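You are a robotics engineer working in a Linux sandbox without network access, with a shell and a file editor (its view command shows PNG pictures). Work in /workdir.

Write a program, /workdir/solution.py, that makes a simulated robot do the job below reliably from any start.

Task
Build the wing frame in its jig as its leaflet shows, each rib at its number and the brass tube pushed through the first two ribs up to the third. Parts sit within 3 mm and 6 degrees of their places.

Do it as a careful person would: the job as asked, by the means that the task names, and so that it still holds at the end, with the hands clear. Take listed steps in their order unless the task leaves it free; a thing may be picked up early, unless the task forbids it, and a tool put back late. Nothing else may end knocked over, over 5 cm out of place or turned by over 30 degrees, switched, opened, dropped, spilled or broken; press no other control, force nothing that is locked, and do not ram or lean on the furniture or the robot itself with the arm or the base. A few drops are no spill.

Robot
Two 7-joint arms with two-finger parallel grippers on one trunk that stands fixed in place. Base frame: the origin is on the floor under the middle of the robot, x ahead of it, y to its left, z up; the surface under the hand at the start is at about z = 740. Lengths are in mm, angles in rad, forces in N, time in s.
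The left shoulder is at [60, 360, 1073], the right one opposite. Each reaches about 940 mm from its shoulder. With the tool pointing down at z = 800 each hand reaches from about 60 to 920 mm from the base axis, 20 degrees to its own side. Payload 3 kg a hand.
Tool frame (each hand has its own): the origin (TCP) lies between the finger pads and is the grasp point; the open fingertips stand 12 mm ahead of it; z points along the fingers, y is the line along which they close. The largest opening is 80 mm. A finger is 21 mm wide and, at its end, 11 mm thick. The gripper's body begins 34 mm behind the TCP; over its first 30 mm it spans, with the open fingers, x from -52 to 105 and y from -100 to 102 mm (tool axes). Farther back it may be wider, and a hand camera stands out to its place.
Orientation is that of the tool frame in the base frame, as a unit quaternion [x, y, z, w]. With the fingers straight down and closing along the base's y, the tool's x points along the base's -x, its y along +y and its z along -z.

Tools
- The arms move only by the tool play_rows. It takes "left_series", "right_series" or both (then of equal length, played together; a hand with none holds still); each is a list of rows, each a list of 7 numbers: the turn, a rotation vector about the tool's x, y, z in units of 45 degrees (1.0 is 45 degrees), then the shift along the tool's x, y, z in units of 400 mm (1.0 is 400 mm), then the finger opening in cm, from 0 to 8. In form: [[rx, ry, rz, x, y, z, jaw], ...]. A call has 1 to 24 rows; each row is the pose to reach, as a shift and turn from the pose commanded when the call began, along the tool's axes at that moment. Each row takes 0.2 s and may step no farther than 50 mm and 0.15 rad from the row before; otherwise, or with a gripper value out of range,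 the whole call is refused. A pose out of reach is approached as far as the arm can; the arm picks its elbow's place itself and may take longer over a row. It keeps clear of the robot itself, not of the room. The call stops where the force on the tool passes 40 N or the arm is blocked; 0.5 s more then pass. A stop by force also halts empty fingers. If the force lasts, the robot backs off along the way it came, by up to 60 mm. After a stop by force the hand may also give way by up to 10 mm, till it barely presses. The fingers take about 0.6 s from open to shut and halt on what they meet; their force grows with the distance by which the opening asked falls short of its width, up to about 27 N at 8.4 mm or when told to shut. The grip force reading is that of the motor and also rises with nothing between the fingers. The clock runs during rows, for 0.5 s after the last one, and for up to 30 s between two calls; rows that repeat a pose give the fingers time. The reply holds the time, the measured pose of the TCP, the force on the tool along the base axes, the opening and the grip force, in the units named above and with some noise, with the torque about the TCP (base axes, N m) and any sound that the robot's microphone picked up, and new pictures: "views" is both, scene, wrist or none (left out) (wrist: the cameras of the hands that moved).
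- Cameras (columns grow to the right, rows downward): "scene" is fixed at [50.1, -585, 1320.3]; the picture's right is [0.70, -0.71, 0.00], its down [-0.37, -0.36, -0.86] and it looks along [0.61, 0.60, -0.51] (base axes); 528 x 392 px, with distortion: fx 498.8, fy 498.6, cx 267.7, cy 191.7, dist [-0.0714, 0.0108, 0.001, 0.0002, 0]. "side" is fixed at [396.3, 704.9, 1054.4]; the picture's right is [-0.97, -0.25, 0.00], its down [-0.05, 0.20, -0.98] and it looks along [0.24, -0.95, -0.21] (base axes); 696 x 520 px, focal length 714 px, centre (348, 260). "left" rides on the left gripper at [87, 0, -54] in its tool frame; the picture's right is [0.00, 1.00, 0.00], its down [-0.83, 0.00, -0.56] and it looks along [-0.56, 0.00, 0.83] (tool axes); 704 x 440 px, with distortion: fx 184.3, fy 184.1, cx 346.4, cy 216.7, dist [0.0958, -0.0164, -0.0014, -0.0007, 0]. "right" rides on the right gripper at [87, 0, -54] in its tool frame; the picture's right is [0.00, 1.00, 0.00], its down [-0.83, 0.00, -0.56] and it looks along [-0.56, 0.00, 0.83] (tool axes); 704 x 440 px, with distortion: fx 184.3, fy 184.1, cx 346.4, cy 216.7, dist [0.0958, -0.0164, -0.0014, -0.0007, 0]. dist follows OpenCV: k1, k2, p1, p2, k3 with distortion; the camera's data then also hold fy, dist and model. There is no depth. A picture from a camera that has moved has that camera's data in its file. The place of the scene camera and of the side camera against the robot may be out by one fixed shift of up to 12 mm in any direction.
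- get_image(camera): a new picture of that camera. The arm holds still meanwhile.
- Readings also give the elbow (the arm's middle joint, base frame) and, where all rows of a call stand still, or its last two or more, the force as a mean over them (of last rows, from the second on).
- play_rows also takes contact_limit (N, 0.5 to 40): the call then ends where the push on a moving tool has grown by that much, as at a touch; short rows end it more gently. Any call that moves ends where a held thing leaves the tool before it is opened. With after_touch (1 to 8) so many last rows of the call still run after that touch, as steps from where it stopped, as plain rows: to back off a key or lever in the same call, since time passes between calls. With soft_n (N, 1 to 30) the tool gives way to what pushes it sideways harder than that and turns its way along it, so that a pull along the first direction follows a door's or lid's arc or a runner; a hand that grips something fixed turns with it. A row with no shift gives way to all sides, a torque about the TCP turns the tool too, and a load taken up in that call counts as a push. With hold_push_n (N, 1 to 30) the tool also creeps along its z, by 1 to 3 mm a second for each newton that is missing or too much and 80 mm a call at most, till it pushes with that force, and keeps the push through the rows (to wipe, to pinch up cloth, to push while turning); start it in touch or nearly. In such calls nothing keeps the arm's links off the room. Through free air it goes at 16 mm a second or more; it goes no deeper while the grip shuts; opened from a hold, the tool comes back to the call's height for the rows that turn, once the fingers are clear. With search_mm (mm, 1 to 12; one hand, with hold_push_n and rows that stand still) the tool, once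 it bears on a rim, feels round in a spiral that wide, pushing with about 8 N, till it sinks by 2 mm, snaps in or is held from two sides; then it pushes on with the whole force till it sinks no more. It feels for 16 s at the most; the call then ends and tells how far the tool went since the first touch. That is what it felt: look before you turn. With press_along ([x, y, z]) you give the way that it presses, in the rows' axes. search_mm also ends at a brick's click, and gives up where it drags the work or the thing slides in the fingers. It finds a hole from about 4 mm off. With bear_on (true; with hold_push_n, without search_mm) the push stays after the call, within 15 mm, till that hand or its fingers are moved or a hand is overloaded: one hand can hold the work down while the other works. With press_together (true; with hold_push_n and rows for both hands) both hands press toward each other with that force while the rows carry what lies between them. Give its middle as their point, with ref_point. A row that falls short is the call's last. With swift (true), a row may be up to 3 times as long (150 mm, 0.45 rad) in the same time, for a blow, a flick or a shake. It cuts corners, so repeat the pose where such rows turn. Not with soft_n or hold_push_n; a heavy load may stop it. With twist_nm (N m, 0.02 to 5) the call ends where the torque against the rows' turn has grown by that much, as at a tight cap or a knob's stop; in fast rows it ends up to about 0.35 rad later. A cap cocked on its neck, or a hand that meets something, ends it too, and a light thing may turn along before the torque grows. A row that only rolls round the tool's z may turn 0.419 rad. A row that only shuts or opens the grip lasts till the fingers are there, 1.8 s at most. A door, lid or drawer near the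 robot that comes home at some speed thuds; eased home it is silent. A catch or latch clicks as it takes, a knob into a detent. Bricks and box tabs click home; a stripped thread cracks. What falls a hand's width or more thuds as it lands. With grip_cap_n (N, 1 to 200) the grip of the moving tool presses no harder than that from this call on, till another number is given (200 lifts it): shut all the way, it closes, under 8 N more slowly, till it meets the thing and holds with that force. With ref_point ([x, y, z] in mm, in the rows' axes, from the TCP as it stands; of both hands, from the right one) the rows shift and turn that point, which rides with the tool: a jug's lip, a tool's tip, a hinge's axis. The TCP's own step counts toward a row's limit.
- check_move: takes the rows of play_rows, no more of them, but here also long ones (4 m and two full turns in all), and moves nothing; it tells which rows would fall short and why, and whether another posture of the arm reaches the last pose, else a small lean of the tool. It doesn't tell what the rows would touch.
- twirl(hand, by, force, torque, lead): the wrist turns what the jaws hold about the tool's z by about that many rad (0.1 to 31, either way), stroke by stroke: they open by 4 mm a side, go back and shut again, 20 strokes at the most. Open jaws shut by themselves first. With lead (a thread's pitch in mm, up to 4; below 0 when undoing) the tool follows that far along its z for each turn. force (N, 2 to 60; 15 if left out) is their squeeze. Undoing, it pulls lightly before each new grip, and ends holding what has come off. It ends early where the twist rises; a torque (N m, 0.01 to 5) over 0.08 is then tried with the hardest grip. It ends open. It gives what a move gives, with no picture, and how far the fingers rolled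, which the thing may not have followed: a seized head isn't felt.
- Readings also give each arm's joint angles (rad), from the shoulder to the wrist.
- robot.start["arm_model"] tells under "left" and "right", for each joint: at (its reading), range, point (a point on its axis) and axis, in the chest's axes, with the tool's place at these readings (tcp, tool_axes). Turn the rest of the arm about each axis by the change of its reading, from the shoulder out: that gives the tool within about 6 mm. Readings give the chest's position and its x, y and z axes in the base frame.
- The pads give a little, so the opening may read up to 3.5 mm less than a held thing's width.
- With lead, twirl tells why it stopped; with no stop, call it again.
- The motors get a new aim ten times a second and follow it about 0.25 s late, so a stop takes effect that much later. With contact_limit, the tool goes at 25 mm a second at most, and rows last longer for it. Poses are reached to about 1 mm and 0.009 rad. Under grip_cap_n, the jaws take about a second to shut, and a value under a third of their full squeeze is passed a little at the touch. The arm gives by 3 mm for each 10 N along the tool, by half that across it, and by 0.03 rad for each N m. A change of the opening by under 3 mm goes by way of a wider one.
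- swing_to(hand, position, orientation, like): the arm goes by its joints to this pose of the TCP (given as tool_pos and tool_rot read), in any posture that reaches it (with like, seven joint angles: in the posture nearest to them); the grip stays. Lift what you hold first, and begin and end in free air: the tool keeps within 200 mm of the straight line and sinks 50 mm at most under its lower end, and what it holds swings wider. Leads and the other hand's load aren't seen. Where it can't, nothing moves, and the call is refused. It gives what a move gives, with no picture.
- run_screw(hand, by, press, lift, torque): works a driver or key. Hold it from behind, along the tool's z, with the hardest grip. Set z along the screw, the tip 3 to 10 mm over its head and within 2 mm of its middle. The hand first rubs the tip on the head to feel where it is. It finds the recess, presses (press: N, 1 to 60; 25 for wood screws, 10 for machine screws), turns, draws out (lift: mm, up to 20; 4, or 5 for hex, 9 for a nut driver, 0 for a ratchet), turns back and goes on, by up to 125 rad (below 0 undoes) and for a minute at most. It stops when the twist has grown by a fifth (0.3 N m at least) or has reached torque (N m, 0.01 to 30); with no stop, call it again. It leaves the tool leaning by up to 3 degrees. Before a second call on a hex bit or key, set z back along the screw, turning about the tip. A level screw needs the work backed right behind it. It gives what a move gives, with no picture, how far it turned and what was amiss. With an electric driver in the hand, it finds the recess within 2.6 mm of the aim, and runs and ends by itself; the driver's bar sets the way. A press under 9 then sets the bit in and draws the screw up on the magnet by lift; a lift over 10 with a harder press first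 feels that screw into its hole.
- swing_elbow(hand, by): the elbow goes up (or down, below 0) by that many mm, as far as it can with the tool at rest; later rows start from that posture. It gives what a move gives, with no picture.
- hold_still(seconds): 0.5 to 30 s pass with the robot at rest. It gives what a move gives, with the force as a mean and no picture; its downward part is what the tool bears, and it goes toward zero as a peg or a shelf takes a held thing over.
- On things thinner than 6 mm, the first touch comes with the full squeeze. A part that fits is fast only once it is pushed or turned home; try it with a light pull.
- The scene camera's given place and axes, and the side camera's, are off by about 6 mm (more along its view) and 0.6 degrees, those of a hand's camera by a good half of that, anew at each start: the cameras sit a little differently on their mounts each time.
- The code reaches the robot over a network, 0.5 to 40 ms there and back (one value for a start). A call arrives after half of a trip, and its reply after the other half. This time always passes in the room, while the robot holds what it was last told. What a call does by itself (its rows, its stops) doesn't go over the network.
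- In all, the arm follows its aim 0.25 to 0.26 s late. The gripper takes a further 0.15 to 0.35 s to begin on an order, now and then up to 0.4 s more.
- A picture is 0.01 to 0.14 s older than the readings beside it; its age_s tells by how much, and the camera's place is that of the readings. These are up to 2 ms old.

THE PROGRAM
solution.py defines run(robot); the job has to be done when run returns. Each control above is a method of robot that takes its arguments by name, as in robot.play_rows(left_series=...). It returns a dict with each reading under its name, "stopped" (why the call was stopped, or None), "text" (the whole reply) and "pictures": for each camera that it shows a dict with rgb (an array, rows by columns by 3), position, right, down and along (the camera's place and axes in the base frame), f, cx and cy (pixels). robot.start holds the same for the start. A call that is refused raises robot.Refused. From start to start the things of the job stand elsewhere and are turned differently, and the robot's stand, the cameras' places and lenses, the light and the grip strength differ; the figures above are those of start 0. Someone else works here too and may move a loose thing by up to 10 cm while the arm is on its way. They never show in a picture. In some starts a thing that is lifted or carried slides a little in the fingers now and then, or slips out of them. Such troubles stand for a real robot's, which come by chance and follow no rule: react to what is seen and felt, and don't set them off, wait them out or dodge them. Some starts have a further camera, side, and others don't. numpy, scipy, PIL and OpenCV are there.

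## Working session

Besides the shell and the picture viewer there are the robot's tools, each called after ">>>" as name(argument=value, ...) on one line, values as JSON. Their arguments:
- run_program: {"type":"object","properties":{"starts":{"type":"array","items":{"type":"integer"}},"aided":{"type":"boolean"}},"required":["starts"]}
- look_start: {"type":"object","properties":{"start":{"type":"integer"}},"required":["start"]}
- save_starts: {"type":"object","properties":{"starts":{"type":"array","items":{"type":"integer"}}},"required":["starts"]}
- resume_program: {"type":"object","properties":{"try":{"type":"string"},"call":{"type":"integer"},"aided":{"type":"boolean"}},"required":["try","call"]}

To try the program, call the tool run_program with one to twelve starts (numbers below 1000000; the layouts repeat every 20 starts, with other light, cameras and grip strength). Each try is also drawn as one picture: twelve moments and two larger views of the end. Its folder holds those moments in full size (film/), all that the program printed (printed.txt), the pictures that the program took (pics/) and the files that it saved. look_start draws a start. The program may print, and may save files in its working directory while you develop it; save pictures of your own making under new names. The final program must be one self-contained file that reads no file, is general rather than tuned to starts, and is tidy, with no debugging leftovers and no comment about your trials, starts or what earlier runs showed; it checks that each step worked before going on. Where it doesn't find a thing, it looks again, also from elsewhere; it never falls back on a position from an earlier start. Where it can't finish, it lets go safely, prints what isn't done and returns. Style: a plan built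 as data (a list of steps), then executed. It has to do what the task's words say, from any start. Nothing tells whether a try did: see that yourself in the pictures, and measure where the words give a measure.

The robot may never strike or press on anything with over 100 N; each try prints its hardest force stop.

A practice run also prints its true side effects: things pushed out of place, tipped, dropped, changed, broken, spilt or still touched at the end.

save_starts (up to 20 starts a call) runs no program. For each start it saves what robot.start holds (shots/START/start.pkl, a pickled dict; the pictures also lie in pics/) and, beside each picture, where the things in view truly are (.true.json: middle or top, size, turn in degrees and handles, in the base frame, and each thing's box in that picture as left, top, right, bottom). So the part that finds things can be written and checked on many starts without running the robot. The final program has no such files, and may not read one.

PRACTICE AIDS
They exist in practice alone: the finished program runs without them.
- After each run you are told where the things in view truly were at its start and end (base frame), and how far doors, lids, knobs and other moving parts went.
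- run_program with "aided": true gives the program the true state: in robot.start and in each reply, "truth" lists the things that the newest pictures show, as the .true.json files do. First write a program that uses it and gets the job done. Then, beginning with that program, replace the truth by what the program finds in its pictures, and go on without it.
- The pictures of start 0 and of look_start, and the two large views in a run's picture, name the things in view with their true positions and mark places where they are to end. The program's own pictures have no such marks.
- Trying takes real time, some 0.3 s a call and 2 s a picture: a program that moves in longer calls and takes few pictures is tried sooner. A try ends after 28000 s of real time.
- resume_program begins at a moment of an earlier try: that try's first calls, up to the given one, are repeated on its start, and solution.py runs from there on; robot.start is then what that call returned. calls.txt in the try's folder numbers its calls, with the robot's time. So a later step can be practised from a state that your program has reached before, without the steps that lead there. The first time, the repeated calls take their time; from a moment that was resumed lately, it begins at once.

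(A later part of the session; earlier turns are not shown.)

View /workdir/pics/s0_side.png

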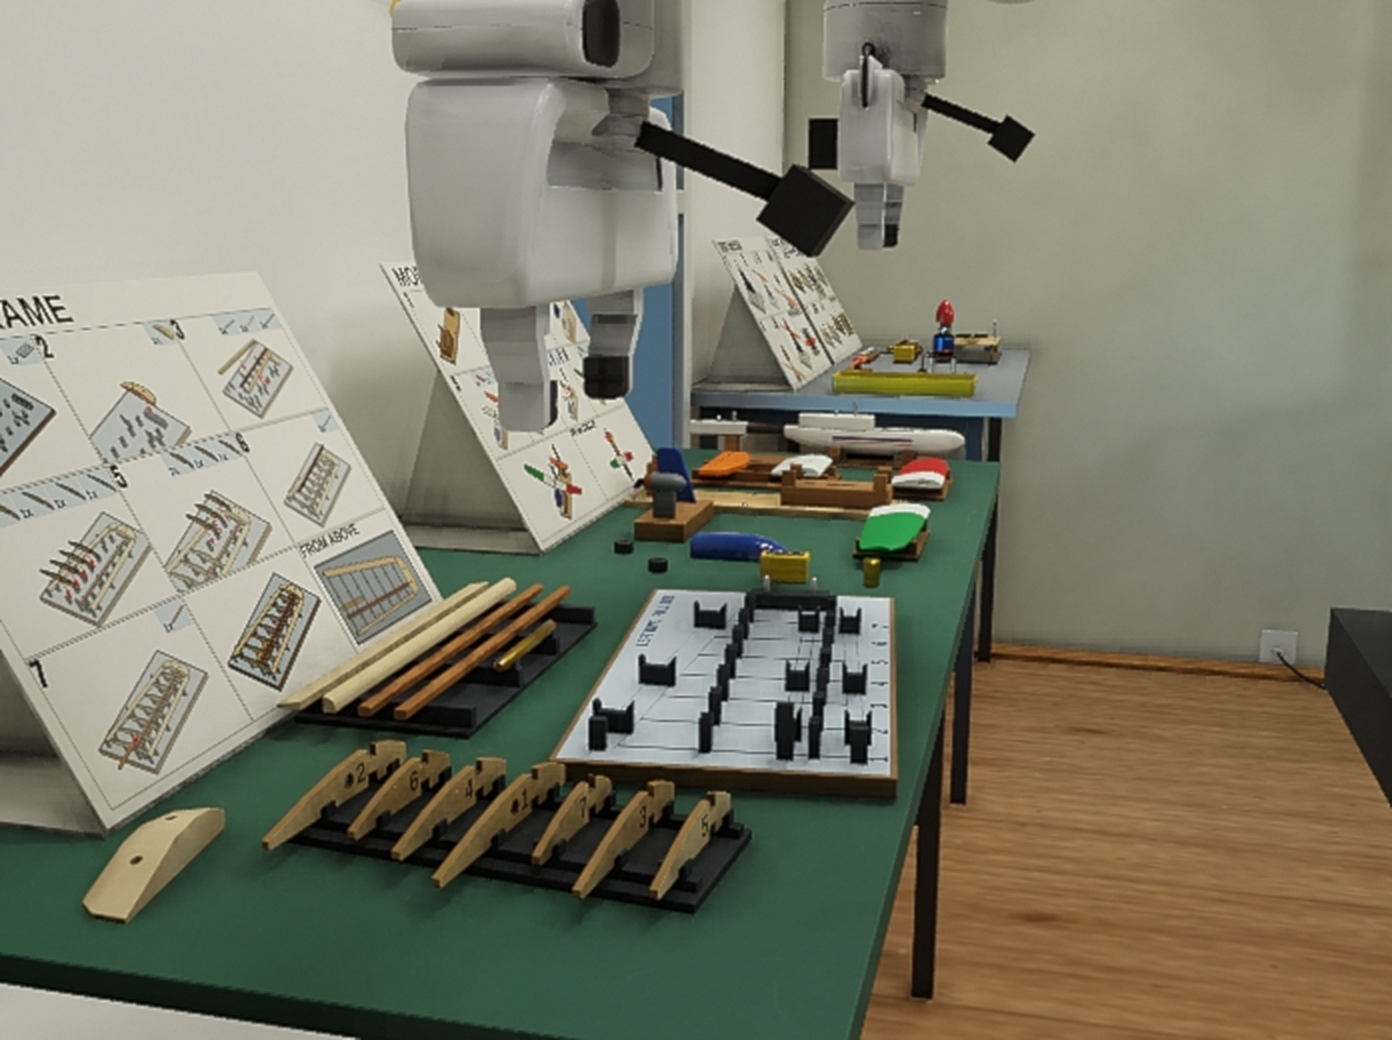

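View /workdir/pics/s0_scene.png

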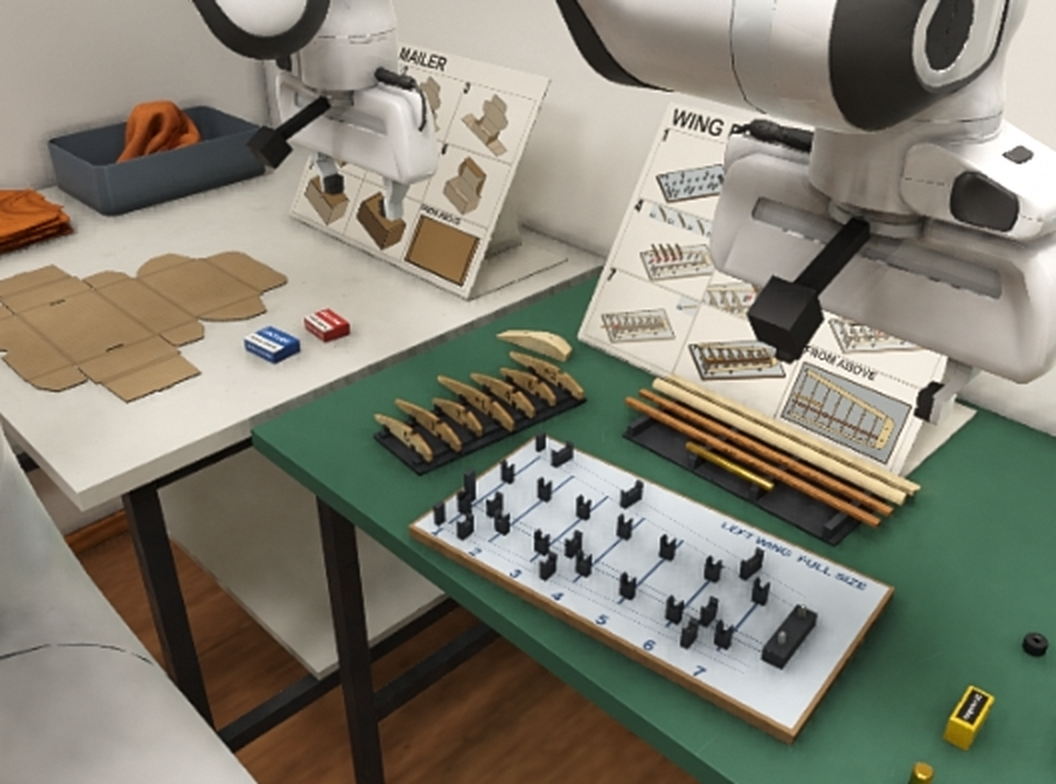

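```bash
cd /workdir; mkdir -p dev; cat > dev/base.py <<'EOF'
import numpy as np, pickle, json
from scipy.spatial.transform import Rotation as Rot
DOWN = np.array([[-1.,0,0],[0,1,0],[0,0,-1]])
def Rz(a): return Rot.from_euler('z',a,degrees=True).as_matrix()
def Ry(a): return Rot.from_euler('y',a,degrees=True).as_matrix()
def Rx(a): return Rot.from_euler('x',a,degrees=True).as_matrix()
CAMP=np.array([87.,0,-54])
class Arm:
    def __init__(s, robot, name):
        s.r=robot; s.n=name; s.jaw=robot.start[name+'_finger_gap']; s.jaw=min(80,s.jaw); s.upd(robot.start)
    def upd(s,rep):
        s.rep=rep
        s.p=np.array(rep[s.n+'_tool_pos'],float); s.R=Rot.from_quat(rep[s.n+'_tool_rot']).as_matrix()
    def rows(s,wps,step=45.,ang=0.14):
        rows=[]; p0,R0=s.p,s.R; pa,Ra=p0,R0
        for p,R,j in wps:
            p=np.array(p,float)
            rv=Rot.from_matrix(Ra.T@R).as_rotvec()
            n=max(1,int(np.ceil(max(np.linalg.norm(p-pa)/step,np.linalg.norm(rv)/ang))))
            for i in range(1,n+1):
                rows.append((pa+(p-pa)*i/n, Ra@Rot.from_rotvec(rv*i/n).as_matrix(), j))
            pa,Ra=p,R
        return rows
    def play(s,rows,**kw):
        while rows:
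            ch,rows=rows[:20],rows[20:]
            ser=[list(Rot.from_matrix(s.R.T@R).as_rotvec()/(np.pi/4))+list(s.R.T@(p-s.p)/400)+[j/10] for p,R,j in ch]
            ser=[[float(x) for x in r] for r in ser]
            rep=s.r.play_rows(**{s.n+'_series':ser},**kw); s.upd(rep); s.jaw=ch[-1][2]
            if rep['stopped']: print('STOP',rep['stopped']); break
        return s.rep
    def go(s,p,R=None,j=None,step=45.,**kw):
        R=s.R if R is None else R; j=s.jaw if j is None else j
        return s.play(s.rows([(p,R,j)],step),**kw)
    def cam(s,c,R,**kw):
        return s.go(np.array(c)-R@CAMP,R,**kw)
    def shot(s,name=None):
        rep=s.r.get_image(camera=s.n); pic=rep['pictures'][s.n]
        if name: pickle.dump(dict(pic=pic,p=s.p,R=s.R,truth=rep.get('truth')),open(name+'.pkl','wb'))
        return pic
EOF
cat dev/base.py > solution.py; cat >> solution.py <<'EOF'
def run(robot):
    print(robot.start.keys()); print(robot.start['truth'])
    L=Arm(robot,'left'); R=Arm(robot,'right')
    L.go([500,350,1000])
    Rl=Ry(-25)@DOWN
    R.go([600,-200,1000])
    k=0
    for z,x in ((1010,800),(930,745)):
        for y in (-240,-130,-20):
            R.cam([x,y,z],Rl); print(R.p, R.rep['text']); R.shot(f'leaf{k}'); k+=1
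    R.go([600,-100,1000],DOWN)
    for y in (100,-50,-150,-250,-350):
        R.go([610,y,850],DOWN); R.shot(f'jig{k}'); k+=1
    R.go([600,-300,1000],DOWN)
EOF
```

```text
(no output)
```

```bash
cd /workdir; cat > dev/geo.py <<'EOF'
import numpy as np, cv2, pickle
def K(p): return np.array([[p['f'],0,p['cx']],[0,p.get('fy',p['f']),p['cy']],[0,0,1.]])
def D(p): return np.array(p.get('dist',np.zeros(5)),float)
def Rc(p): return np.array([p['right'],p['down'],p['along']],float)
def proj(p,X):
    X=np.asarray(X,float); c=(X-p['position'])@Rc(p).T
    x=c[...,0]/c[...,2]; y=c[...,1]/c[...,2]; k1,k2,p1,p2,k3=D(p); r2=x*x+y*y
    g=1+r2*(k1+r2*(k2+r2*k3))
    u=x*g+2*p1*x*y+p2*(r2+2*x*x); v=y*g+p1*(r2+2*y*y)+2*p2*x*y
    return np.stack([u*p['f']+p['cx'],v*p.get('fy',p['f'])+p['cy']],-1)
def ray(p,uv):
    uv=np.asarray(uv,float).reshape(-1,1,2)
    n=cv2.undistortPointsIter(uv,K(p),D(p),None,None,(3,100,1e-9)).reshape(-1,2)
    d=np.c_[n,np.ones(len(n))]@Rc(p); return d/np.linalg.norm(d,axis=1,keepdims=True)
def onz(p,uv,z):
    d=ray(p,uv); return p['position']+d*((z-p['position'][2])/d[:,2:3])
def tri(obs):
    A=np.zeros((3,3));b=np.zeros(3)
    for p,uv in obs:
        d=ray(p,uv)[0]; M=np.eye(3)-np.outer(d,d); A+=M; b+=M@p['position']
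    return np.linalg.solve(A,b)
EOF
python3 -c "
import sys; sys.path.insert(0,'dev')
from geo import *
st=pickle.load(open('shots/0/start.pkl','rb')); P=st['pictures']
print(onz(P['side'],[[53,413],[222,300]],740), onz(P['scene'],[[289,170]],740))
print(onz(P['right'],[[376,272],[555,272]],740))
print(tri([(P['side'],[129,136]),(P['left'],[60,400])]))
"
```

```text
[[ 871.70868352  104.43722203  740.        ]
 [ 887.32318706 -355.82333019  740.        ]] [[858.94042943 133.48188178 740.        ]]
[[ 860.11929879 -287.70082674  740.        ]
 [ 843.80897685  169.91114266  740.        ]]
[ 966.46630476 -291.33263283  966.17856398]
```

>>> run_program(starts=[0], aided=true)

```text
start 0: the program ran to its end; ended at 27 s after 26 calls; force stops 0; side effects: none; picture: runs/002_start0/film.png
truly, at the start (base frame, mm): wing jig middle [575.0, -191.0, 763.0], turned -83.0 degrees; first rib middle [638.0, 94.0, 762.0], turned -6.0 degrees; second rib middle [733.0, 83.0, 762.0], turned -6.0 degrees; third rib middle [574.0, 97.0, 762.0], turned -6.0 degrees; fourth rib middle [669.0, 85.0, 762.0], turned -6.0 degrees; fifth rib middle [542.0, 96.0, 762.0], turned -6.0 degrees; sixth rib middle [701.0, 78.0, 762.0], turned -6.0 degrees; seventh rib middle [605.0, 86.0, 762.0], turned -6.0 degrees; spruce spar middle [750.0, -170.0, 761.0], turned -90.0 degrees; spruce spar middle [773.0, -170.0, 761.0], turned -90.0 degrees; balsa leading edge middle [796.0, -170.0, 763.0], turned -90.0 degrees; balsa trailing edge middle [823.0, -170.0, 761.0], turned -90.0 degrees; brass joiner tube middle [727.0, -170.0, 762.0], turned -90.0 degrees; balsa tip block middle [796.0, 156.0, 750.0], turned 8.0 degrees; rib holder middle [637.0, 80.0, 749.0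], turned -6.0 degrees; brass nose weight middle [530.0, -470.0, 752.0], turned -90.0 degrees
truly, at the end (base frame, mm): wing jig middle [575.0, -191.0, 763.0], turned -83.0 degrees; first rib middle [638.0, 94.0, 762.0], turned -6.0 degrees; second rib middle [733.0, 83.0, 762.0], turned -6.0 degrees; third rib middle [574.0, 97.0, 762.0], turned -6.0 degrees; fourth rib middle [669.0, 85.0, 762.0], turned -6.0 degrees; fifth rib middle [542.0, 96.0, 762.0], turned -6.0 degrees; sixth rib middle [701.0, 78.0, 762.0], turned -6.0 degrees; seventh rib middle [605.0, 86.0, 762.0], turned -6.0 degrees; spruce spar middle [750.0, -170.0, 761.0], turned -90.0 degrees; spruce spar middle [773.0, -170.0, 761.0], turned -90.0 degrees; balsa leading edge middle [796.0, -170.0, 763.0], turned -90.0 degrees; balsa trailing edge middle [823.0, -170.0, 761.0], turned -90.0 degrees; brass joiner tube middle [727.0, -170.0, 762.0], turned -90.0 degrees; balsa tip block middle [796.0, 156.0, 750.0], turned 8.0 degrees; blue spares carton middle [560.0, 367.0, 748.0], turned -84.0 degrees; brown mailer right inner wall middle [425.0, 406.0, 741.0], turned to -0.0 degrees (shut 90.0, open 0.0)
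truly, parts that move: brown mailer right inner wall turns from 90 (shut) to 0 (open) degrees: -0 at the start, -0 to -0 on the way, -0 at the end
1073.3]
chest axes: [[1.0, 0.0, 0.0], [0.0, 1.0, 0.0], [0.0, 0.0, 1.0]]
[ 846.3 -240.2  915.4] time: 12.6
left_tool_pos: [500.2, 349.5, 1000.8]
left_tool_rot: [0.0, 1.0, 0.0, 0.0]
left_ft_force: [0.9, 0.2, -0.1]
left_wrist_torque: [0.0, 0.01, 0.0]
left_finger_gap: 80.1
left_grip_force: 0.0
left_joint angles: [0.054, -0.227, -0.031, 2.519, -0.009, 0.85, 0.031]
left_elbow: [71.3, 360.7, 1400.2]
right_tool_pos: [846.3, -240.2, 915.4]
right_tool_rot: [0.001, 0.976, 0.001, 0.216]
right_ft_force: [0.7, 0.2, 0.2]
right_wrist_torque: [0.01, 0.02, 0.03]
right_finger_gap: 80.3
right_grip_force: 0.0
right_joint angles: [0.169, 0.766, -0.019, 1.482, -0.115, 0.468, 0.253]
right_elbow: [334.8, -314.9, 1245.4]
right joints allow a turn about the tool's z of: [2.269, -4.363]
chest position: [0.1, -0.0, 1073.3]
chest axes: [[1.0, 0.0, 0.0], [0.0, 1.0, 0.0], [0.0, 0.0, 1.0]]
[ 849.2 -131.7  918.5] time: 14.5
left_tool_pos: [500.2, 349.5, 1000.7]
left_tool_rot: [0.0, 1.0, 0.0, 0.0]
left_ft_force: [0.0, 1.6, -0.1]
left_wrist_torque: [-0.01, -0.03, 0.04]
left_finger_gap: 80.1
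left_grip_force: 0.1
left_joint angles: [0.054, -0.225, -0.031, 2.519, -0.009, 0.85, 0.031]
left_elbow: [71.3, 360.7, 1400.2]
right_tool_pos: [849.2, -131.7, 918.5]
right_tool_rot: [0.001, 0.976, 0.001, 0.216]
right_ft_force: [0.5, -0.4, 0.1]
right_wrist_torque: [0.01, 0.01, -0.04]
right_finger_gap: 80.3
right_grip_force: 0.0
right_joint angles: [0.337, 0.859, -0.061, 1.304, -0.148, 0.569, 0.417]
right_elbow: [338.0, -268.7, 1216.9]
right joints allow a turn about the tool's z of: [2.094, -4.363]
chest position: [-0.0, -0.0, 1073.3]
chest axes: [[1.0, 0.0001, 0.0001], [-0.0001, 1.0, 0.0], [-0.0001, 0.0, 1.0]]
[844.6 -19.  917.3] time: 15.8
left_tool_pos: [500.4, 350.0, 1000.6]
left_tool_rot: [0.0, 1.0, 0.0, 0.0]
left_ft_force: [0.1, 0.2, -0.1]
left_wrist_torque: [0.01, -0.02, 0.0]
left_finger_gap: 80.1
left_grip_force: 0.1
left_joint angles: [0.054, -0.227, -0.031, 2.519, -0.009, 0.85, 0.03]
left_elbow: [71.3, 360.7, 1400.2]
right_tool_pos: [844.6, -19.0, 917.3]
right_tool_rot: [0.0, 0.976, -0.001, 0.217]
right_ft_force: [0.1, -0.5, -0.7]
right_wrist_torque: [-0.01, -0.04, -0.01]
right_finger_gap: 80.3
right_grip_force: 0.1
right_joint angles: [0.483, 1.03, -0.087, 0.991, -0.171, 0.737, 0.557]
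right_elbow: [339.8, -222.6, 1166.7]
right joints allow a turn about the tool's z of: [1.745, -4.363]
chest position: [0.1, 0.1, 1073.3]
chest axes: [[1.0, 0.0002, 0.0], [-0.0002, 1.0, -0.0001], [0.0, 0.0001, 1.0]]
```

```bash
cd /workdir; ls -R runs/002_start0 | head -80; cat runs/002_start0/calls.txt | cut -c1-200; python3 -c "
from PIL import Image
import pickle
for k in range(6):
    d=pickle.load(open(f'runs/002_start0/leaf{k}.pkl','rb'))
    im=Image.fromarray(d['pic']['rgb']).rotate(180); im.resize((im.width*2,im.height*2),Image.LANCZOS).save(f'pics/leaf{k}.png')
"
```

```text
runs/002_start0:
calls.txt
film
film.png
jig10.pkl
jig6.pkl
jig7.pkl
jig8.pkl
jig9.pkl
leaf0.pkl
leaf1.pkl
leaf2.pkl
leaf3.pkl
leaf4.pkl
leaf5.pkl
pics
printed.txt
solution.py

runs/002_start0/film:
00_0s.png
01_0s.png
02_7s.png
03_7s.png
04_13s.png
05_13s.png
06_18s.png
07_18s.png
08_23s.png
09_23s.png
10_27s.png
11_27s.png

runs/002_start0/pics:
000_left.json
000_left.png
000_right.json
000_right.png
000_scene.json
000_scene.png
000_side.json
000_side.png
005_right.json
005_right.png
007_right.json
007_right.png
009_right.json
009_right.png
012_right.json
012_right.png
014_right.json
014_right.png
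016_right.json
016_right.png
020_right.json
020_right.png
022_right.json
022_right.png
025_right.json
025_right.png
027_right.json
027_right.png
029_right.json
029_right.png
1 1.6 s play_rows
2 3.9 s play_rows
3 6.6 s play_rows
4 6.6 s get_image
5 8.6 s play_rows
6 8.6 s get_image
7 10.1 s play_rows
8 10.1 s get_image
9 12.6 s play_rows
10 12.6 s get_image
11 14.5 s play_rows
12 14.5 s get_image
13 15.8 s play_rows
14 15.8 s get_image
15 17.8 s play_rows
16 19.6 s play_rows
17 19.6 s get_image
18 21.0 s play_rows
19 21.0 s get_image
20 22.9 s play_rows
21 22.9 s get_image
22 24.0 s play_rows
23 24.0 s get_image
24 25.2 s play_rows
25 25.2 s get_image
26 26.5 s play_rows
```

View /workdir/pics/leaf1.png

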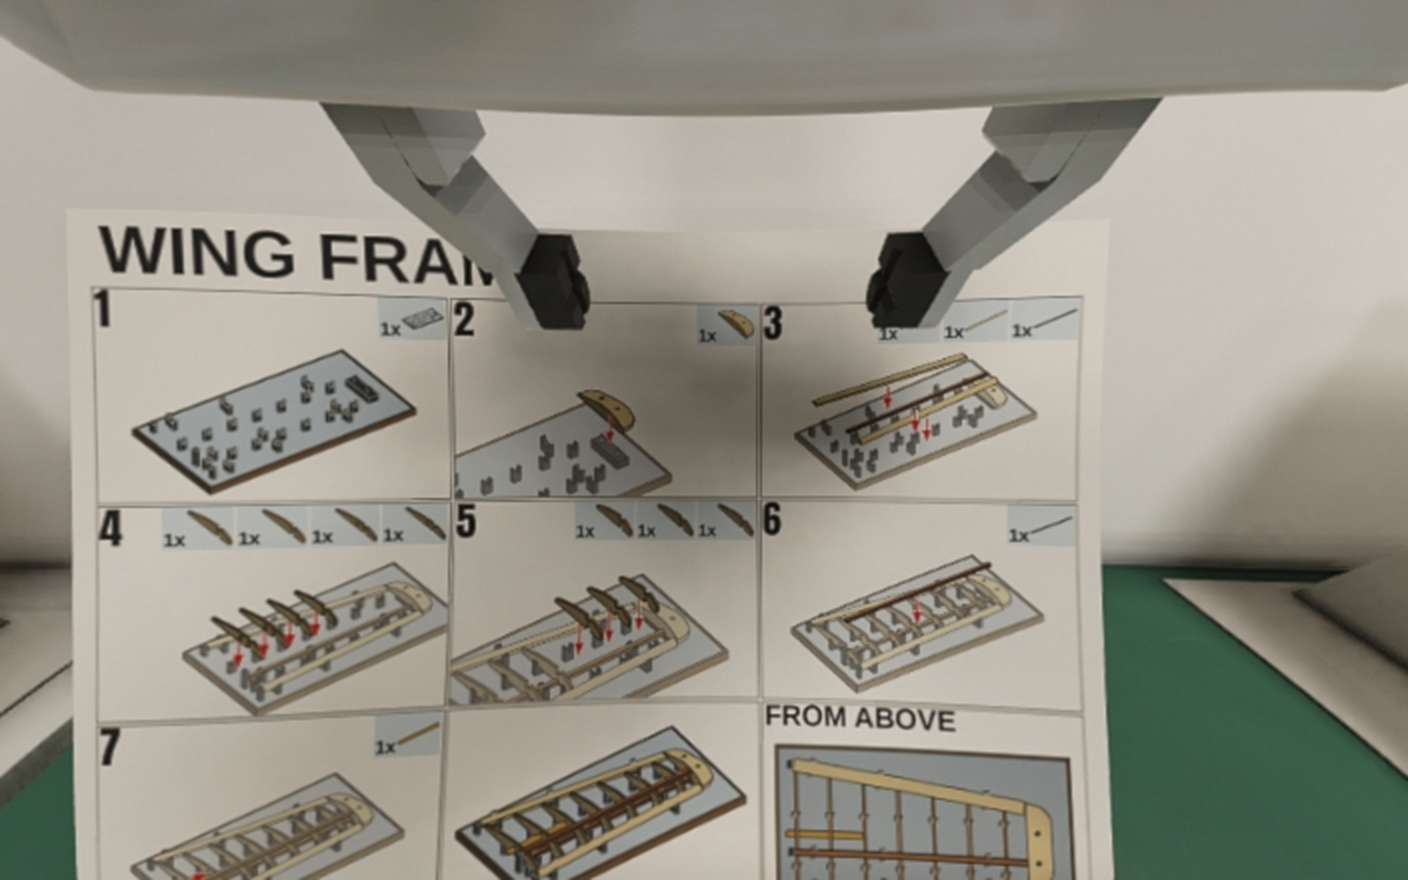

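View /workdir/pics/leaf4.png

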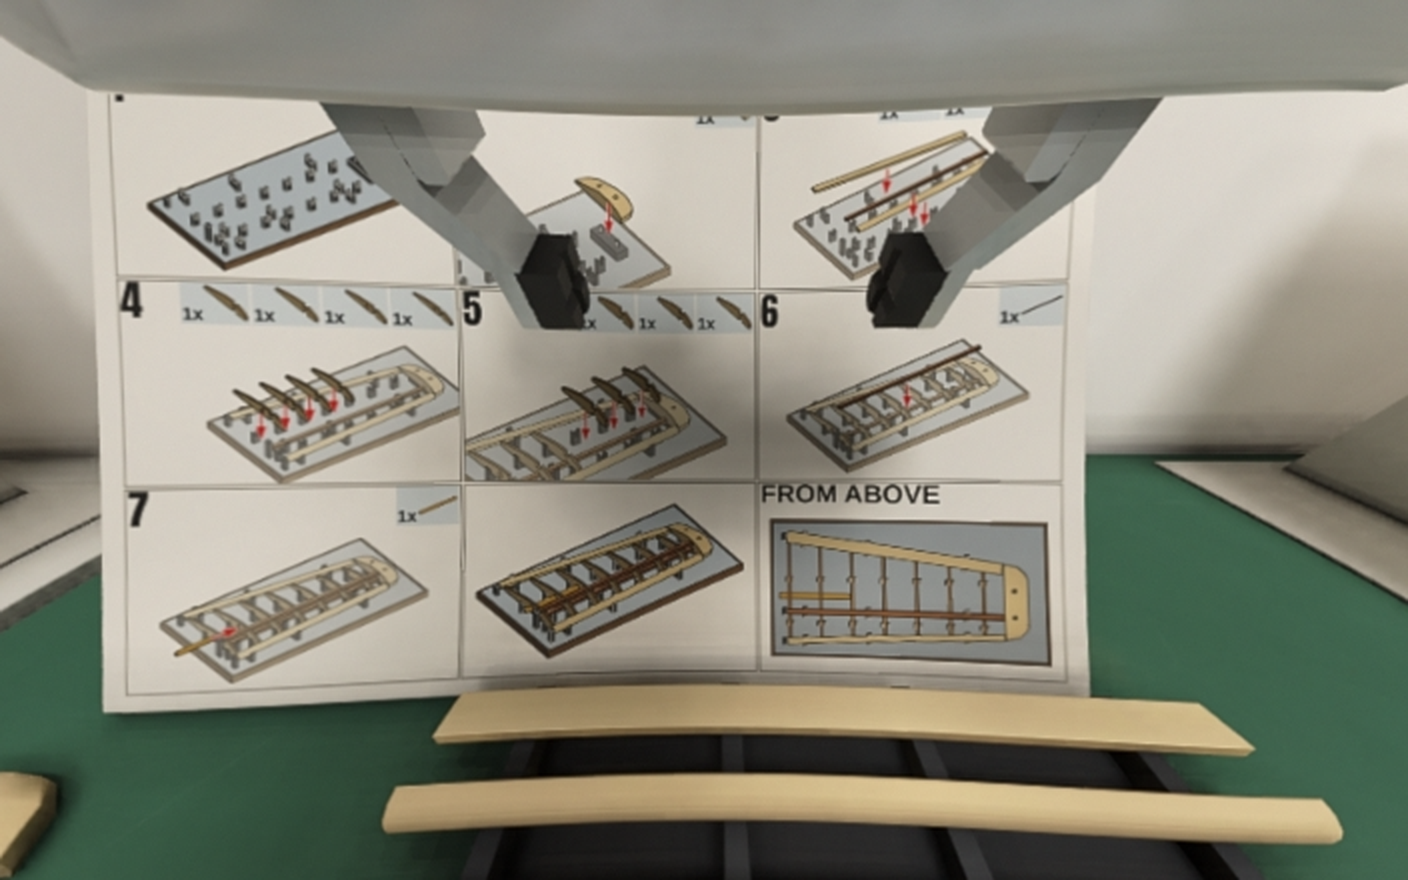

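```bash
cd /workdir; python3 -c "
from PIL import Image
import pickle
for k in range(6,11):
    d=pickle.load(open(f'runs/002_start0/jig{k}.pkl','rb'))
    print(d['p'])
    im=Image.fromarray(d['pic']['rgb']).rotate(180); im.resize((im.width*2,im.height*2),Image.LANCZOS).save(f'pics/jig{k}.png')
"
```

```text
[610.8 101.2 851.7]
[609.7 -48.9 851.3]
[ 609.7 -150.   848.7]
[ 608.6 -250.7  850.8]
[ 609.3 -349.4  848.5]
```

View /workdir/pics/jig7.png

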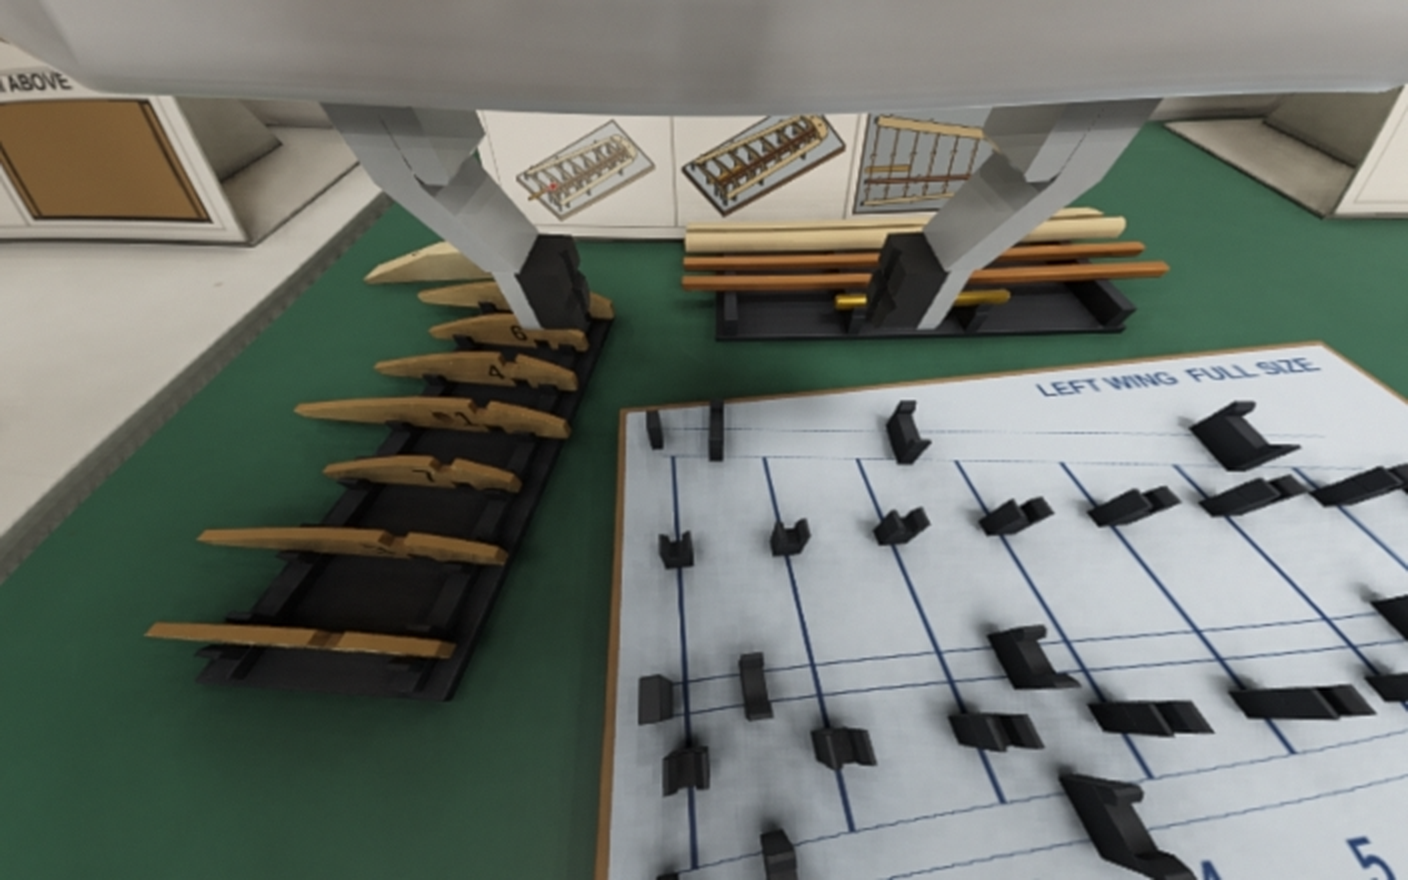

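View /workdir/pics/jig9.png

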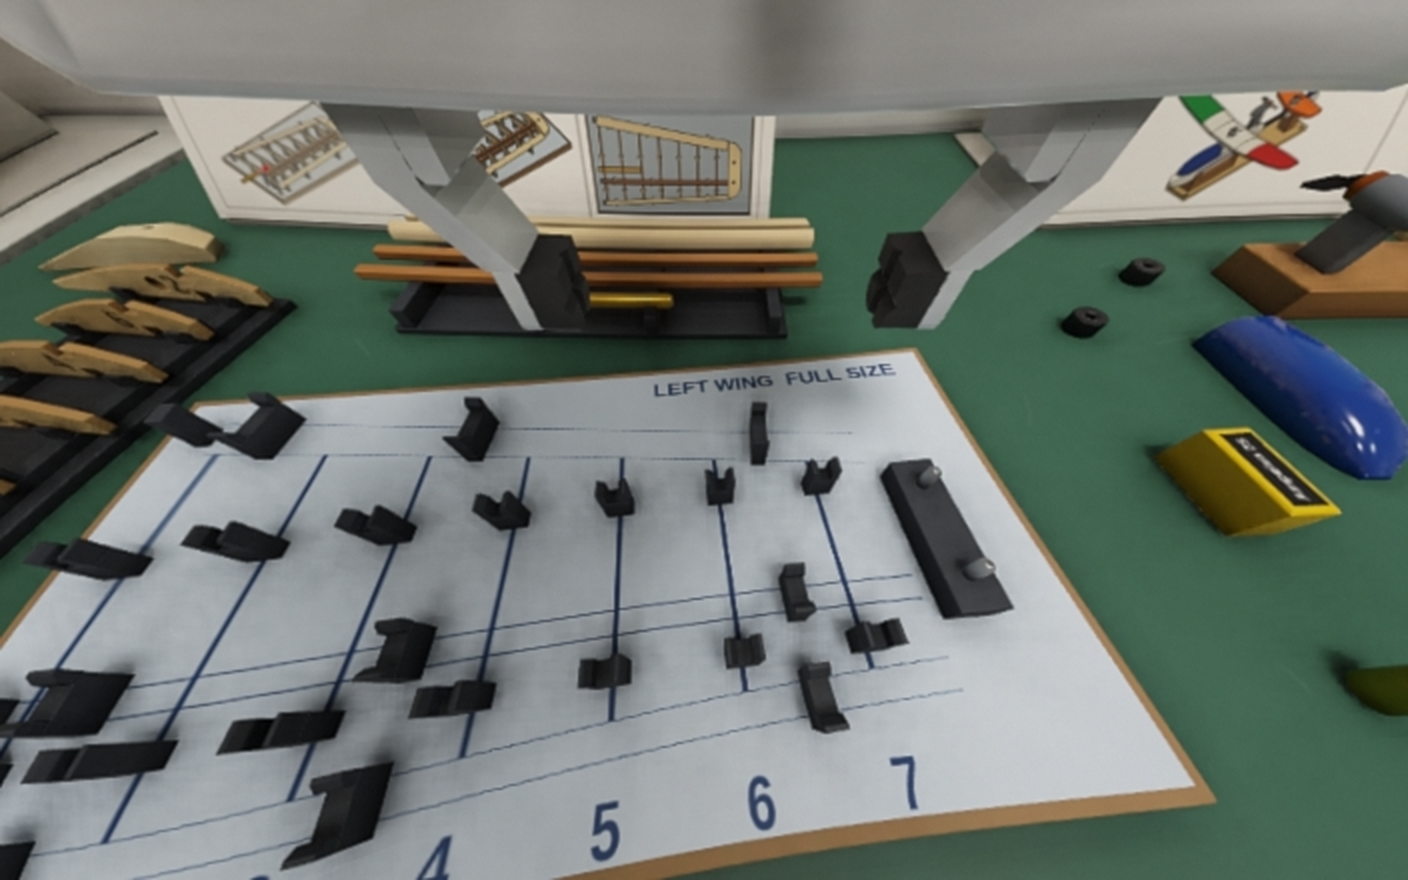

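View /workdir/runs/002_start0/film.png

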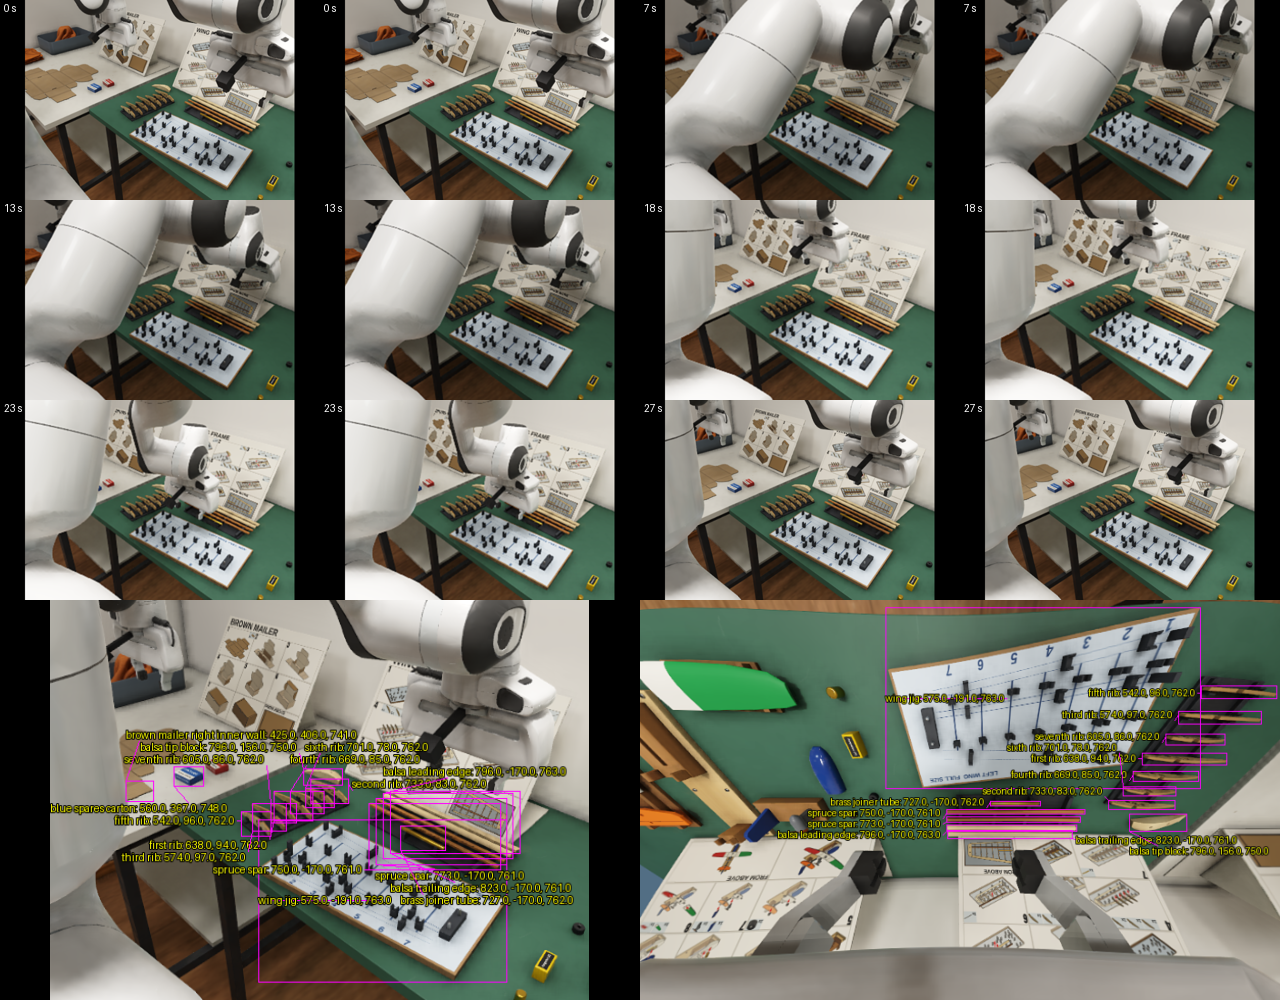

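```bash
cd /workdir; head -c 4000 runs/002_start0/printed.txt; cat > dev/ortho.py <<'EOF'
from geo import *
def ortho(p,x0,x1,y0,y1,z,s):
    # rows: x descending, cols: y descending
    xs=np.arange(x1,x0,-1/s); ys=np.arange(y1,y0,-1/s)
    X=np.stack([xs[:,None]+0*ys,0*xs[:,None]+ys,np.full((len(xs),len(ys)),z)],-1)
    uv=proj(p,X).astype(np.float32)
    c=(X-p['position'])@Rc(p).T
    bad=(c[...,2]<1)|(np.hypot(c[...,0],c[...,1])>2.2*c[...,2]); uv[bad]=-10
    return cv2.remap(p['rgb'],uv[...,0],uv[...,1],cv2.INTER_CUBIC)
EOF
python3 -c "
import sys; sys.path.insert(0,'dev')
from ortho import *
from PIL import Image
ims=[]
for s in range(20):
    st=pickle.load(open(f'shots/{s}/start.pkl','rb'))
    a=ortho(st['pictures']['right'],380,980,-500,450,750,0.4); b=ortho(st['pictures']['left'],380,980,-500,450,750,0.4)
    y=(st['right_tool_pos'][1]+st['left_tool_pos'][1])/2; c=int((450-y)*0.4)
    a[:,:c]=b[:,:c]; cv2.putText(a,str(s),(5,20),0,0.7,(255,0,0),2); ims.append(a)
Image.fromarray(np.vstack([np.hstack(ims[i:i+4]) for i in range(0,20,4)])).save('pics/layouts.png')
"
```

```text
dict_keys(['stopped', 'text', 'time', 'left_tool_pos', 'left_tool_rot', 'left_ft_force', 'left_wrist_torque', 'left_finger_gap', 'left_grip_force', 'left_joint angles', 'left_elbow', 'right_tool_pos', 'right_tool_rot', 'right_ft_force', 'right_wrist_torque', 'right_finger_gap', 'right_grip_force', 'right_joint angles', 'right_elbow', 'chest position', 'chest axes', 'truth', 'pictures', 'arm_model'])
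[{'name': 'wing jig', 'centre': [575.0, -191.0, 763.0], 'size': [374.0, 192.0, 47.0], 'yaw': -83.0, 'tilt': 0, 'foot_top_z': [740.0, 787.0]}, {'name': 'first rib', 'centre': [638.0, 94.0, 762.0], 'size': [4.0, 132.0, 20.0], 'yaw': -6.0, 'tilt': 0, 'foot_top_z': [752.0, 772.0]}, {'name': 'second rib', 'centre': [733.0, 83.0, 762.0], 'size': [4.0, 124.0, 20.0], 'yaw': -6.0, 'tilt': 0, 'foot_top_z': [752.0, 772.0]}, {'name': 'third rib', 'centre': [574.0, 97.0, 762.0], 'size': [4.0, 116.0, 20.0], 'yaw': -6.0, 'tilt': 0, 'foot_top_z': [752.0, 772.0]}, {'name': 'fourth rib', 'centre': [669.0, 85.0, 762.0], 'size': [4.0, 108.0, 20.0], 'yaw': -6.0, 'tilt': 0, 'foot_top_z': [752.0, 772.0]}, {'name': 'fifth rib', 'centre': [542.0, 96.0, 762.0], 'size': [4.0, 100.0, 20.0], 'yaw': -6.0, 'tilt': 0, 'foot_top_z': [752.0, 772.0]}, {'name': 'sixth rib', 'centre': [701.0, 78.0, 762.0], 'size': [4.0, 92.0, 20.0], 'yaw': -6.0, 'tilt': 0, 'foot_top_z': [752.0, 772.0]}, {'name': 'seventh rib', 'centre': [605.0, 86.0, 762.0], 'size': [4.0, 84.0, 20.0], 'yaw': -6.0, 'tilt': 0, 'foot_top_z': [752.0, 772.0]}, {'name': 'spruce spar', 'centre': [750.0, -170.0, 761.0], 'size': [294.0, 8.0, 6.0], 'yaw': -90.0, 'tilt': 0, 'foot_top_z': [758.0, 764.0]}, {'name': 'spruce spar', 'centre': [773.0, -170.0, 761.0], 'size': [294.0, 8.0, 6.0], 'yaw': -90.0, 'tilt': 0, 'foot_top_z': [758.0, 764.0]}, {'name': 'balsa leading edge', 'centre': [796.0, -170.0, 763.0], 'size': [294.0, 8.0, 10.0], 'yaw': -90.0, 'tilt': 0, 'foot_top_z': [758.0, 768.0]}, {'name': 'balsa trailing edge', 'centre': [823.0, -170.0, 761.0], 'size': [294.0, 16.0, 6.0], 'yaw': -90.0, 'tilt': 0, 'foot_top_z': [758.0, 763.0]}, {'name': 'brass joiner tube', 'centre': [727.0, -170.0, 762.0], 'size': [100.0, 8.0, 8.0], 'yaw': -90.0, 'tilt': 0, 'foot_top_z':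 [758.0, 766.0]}, {'name': 'balsa tip block', 'centre': [796.0, 156.0, 750.0], 'size': [30.0, 103.0, 20.0], 'yaw': 8.0, 'tilt': 0, 'foot_top_z': [740.0, 760.0]}, {'name': 'rib holder', 'centre': [637.0, 80.0, 749.0], 'size': [220.0, 86.0, 19.0], 'yaw': -6.0, 'tilt': 0, 'foot_top_z': [740.0, 759.0]}, {'name': 'brass nose weight', 'centre': [530.0, -470.0, 752.0], 'size': [14.0, 14.0, 24.0], 'yaw': -90.0, 'tilt': 0, 'foot_top_z': [740.0, 764.0]}]
[ 902.8 -238.5 1000. ] time: 6.6
left_tool_pos: [500.5, 349.4, 1000.8]
left_tool_rot: [0.0, 1.0, 0.0, 0.0]
left_ft_force: [0.0, 0.8, 0.6]
left_wrist_torque: [0.0, 0.01, -0.03]
left_finger_gap: 80.1
left_grip_force: 0.0
left_joint angles: [0.056, -0.225, -0.031, 2.517, -0.009, 0.85, 0.031]
left_elbow: [71.3, 360.7, 1400.2]
right_tool_pos: [902.8, -238.5, 1000.0]
right_tool_rot: [0.0, 0.976, 0.002, 0.216]
right_ft_force: [-0.5, 0.2, 0.6]
right_wrist_torque: [-0.01, 0.01, 0.03]
right_finger_gap: 80.3
right_grip_force: 0.1
right_joint angles: [0.112, 0.887, 0.068, 1.044, -0.155, 0.785, 0.23]
right_elbow: [353.3, -319.8, 1210.7]
right joints allow a turn about the tool's z of: [2.094, -4.014]
chest position: [0.1, -0.0, 1073.3]
chest axes: [[1.0, 0.0, 0.0], [0.0, 1.0, 0.0], [0.0, 0.0, 1.0]]
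[ 902.2 -130.7  996.6] time: 8.6
left_tool_pos: [500.6, 349.4, 1000.7]
left_tool_rot: [0.0, 1.0, 0.0, 0.0]
left_ft_force: [-0.7, 0.2, -0.5]
left_wrist_torque: [0.0, -0.01, -0.04]
left_finger_gap: 80.1
left_grip_force: 0.1
left_joint angles: [0.056, -0.225, -0.031, 2.517, -0.009, 0.85, 0.031]
left_elbow: [71.3, 360.7, 1400.2]
right_tool_pos: [902.2, -130.7, 996.6]
right_tool_rot: [0.0, 0.976, -0.002, 0.217]
right_ft_force: [-0.2, -0.4, -0.3]
right_wrist_torque: [0.03, -0.03, 0.0]
right_finger_gap: 80.3
right_grip_force: 0.1
right_joi
```

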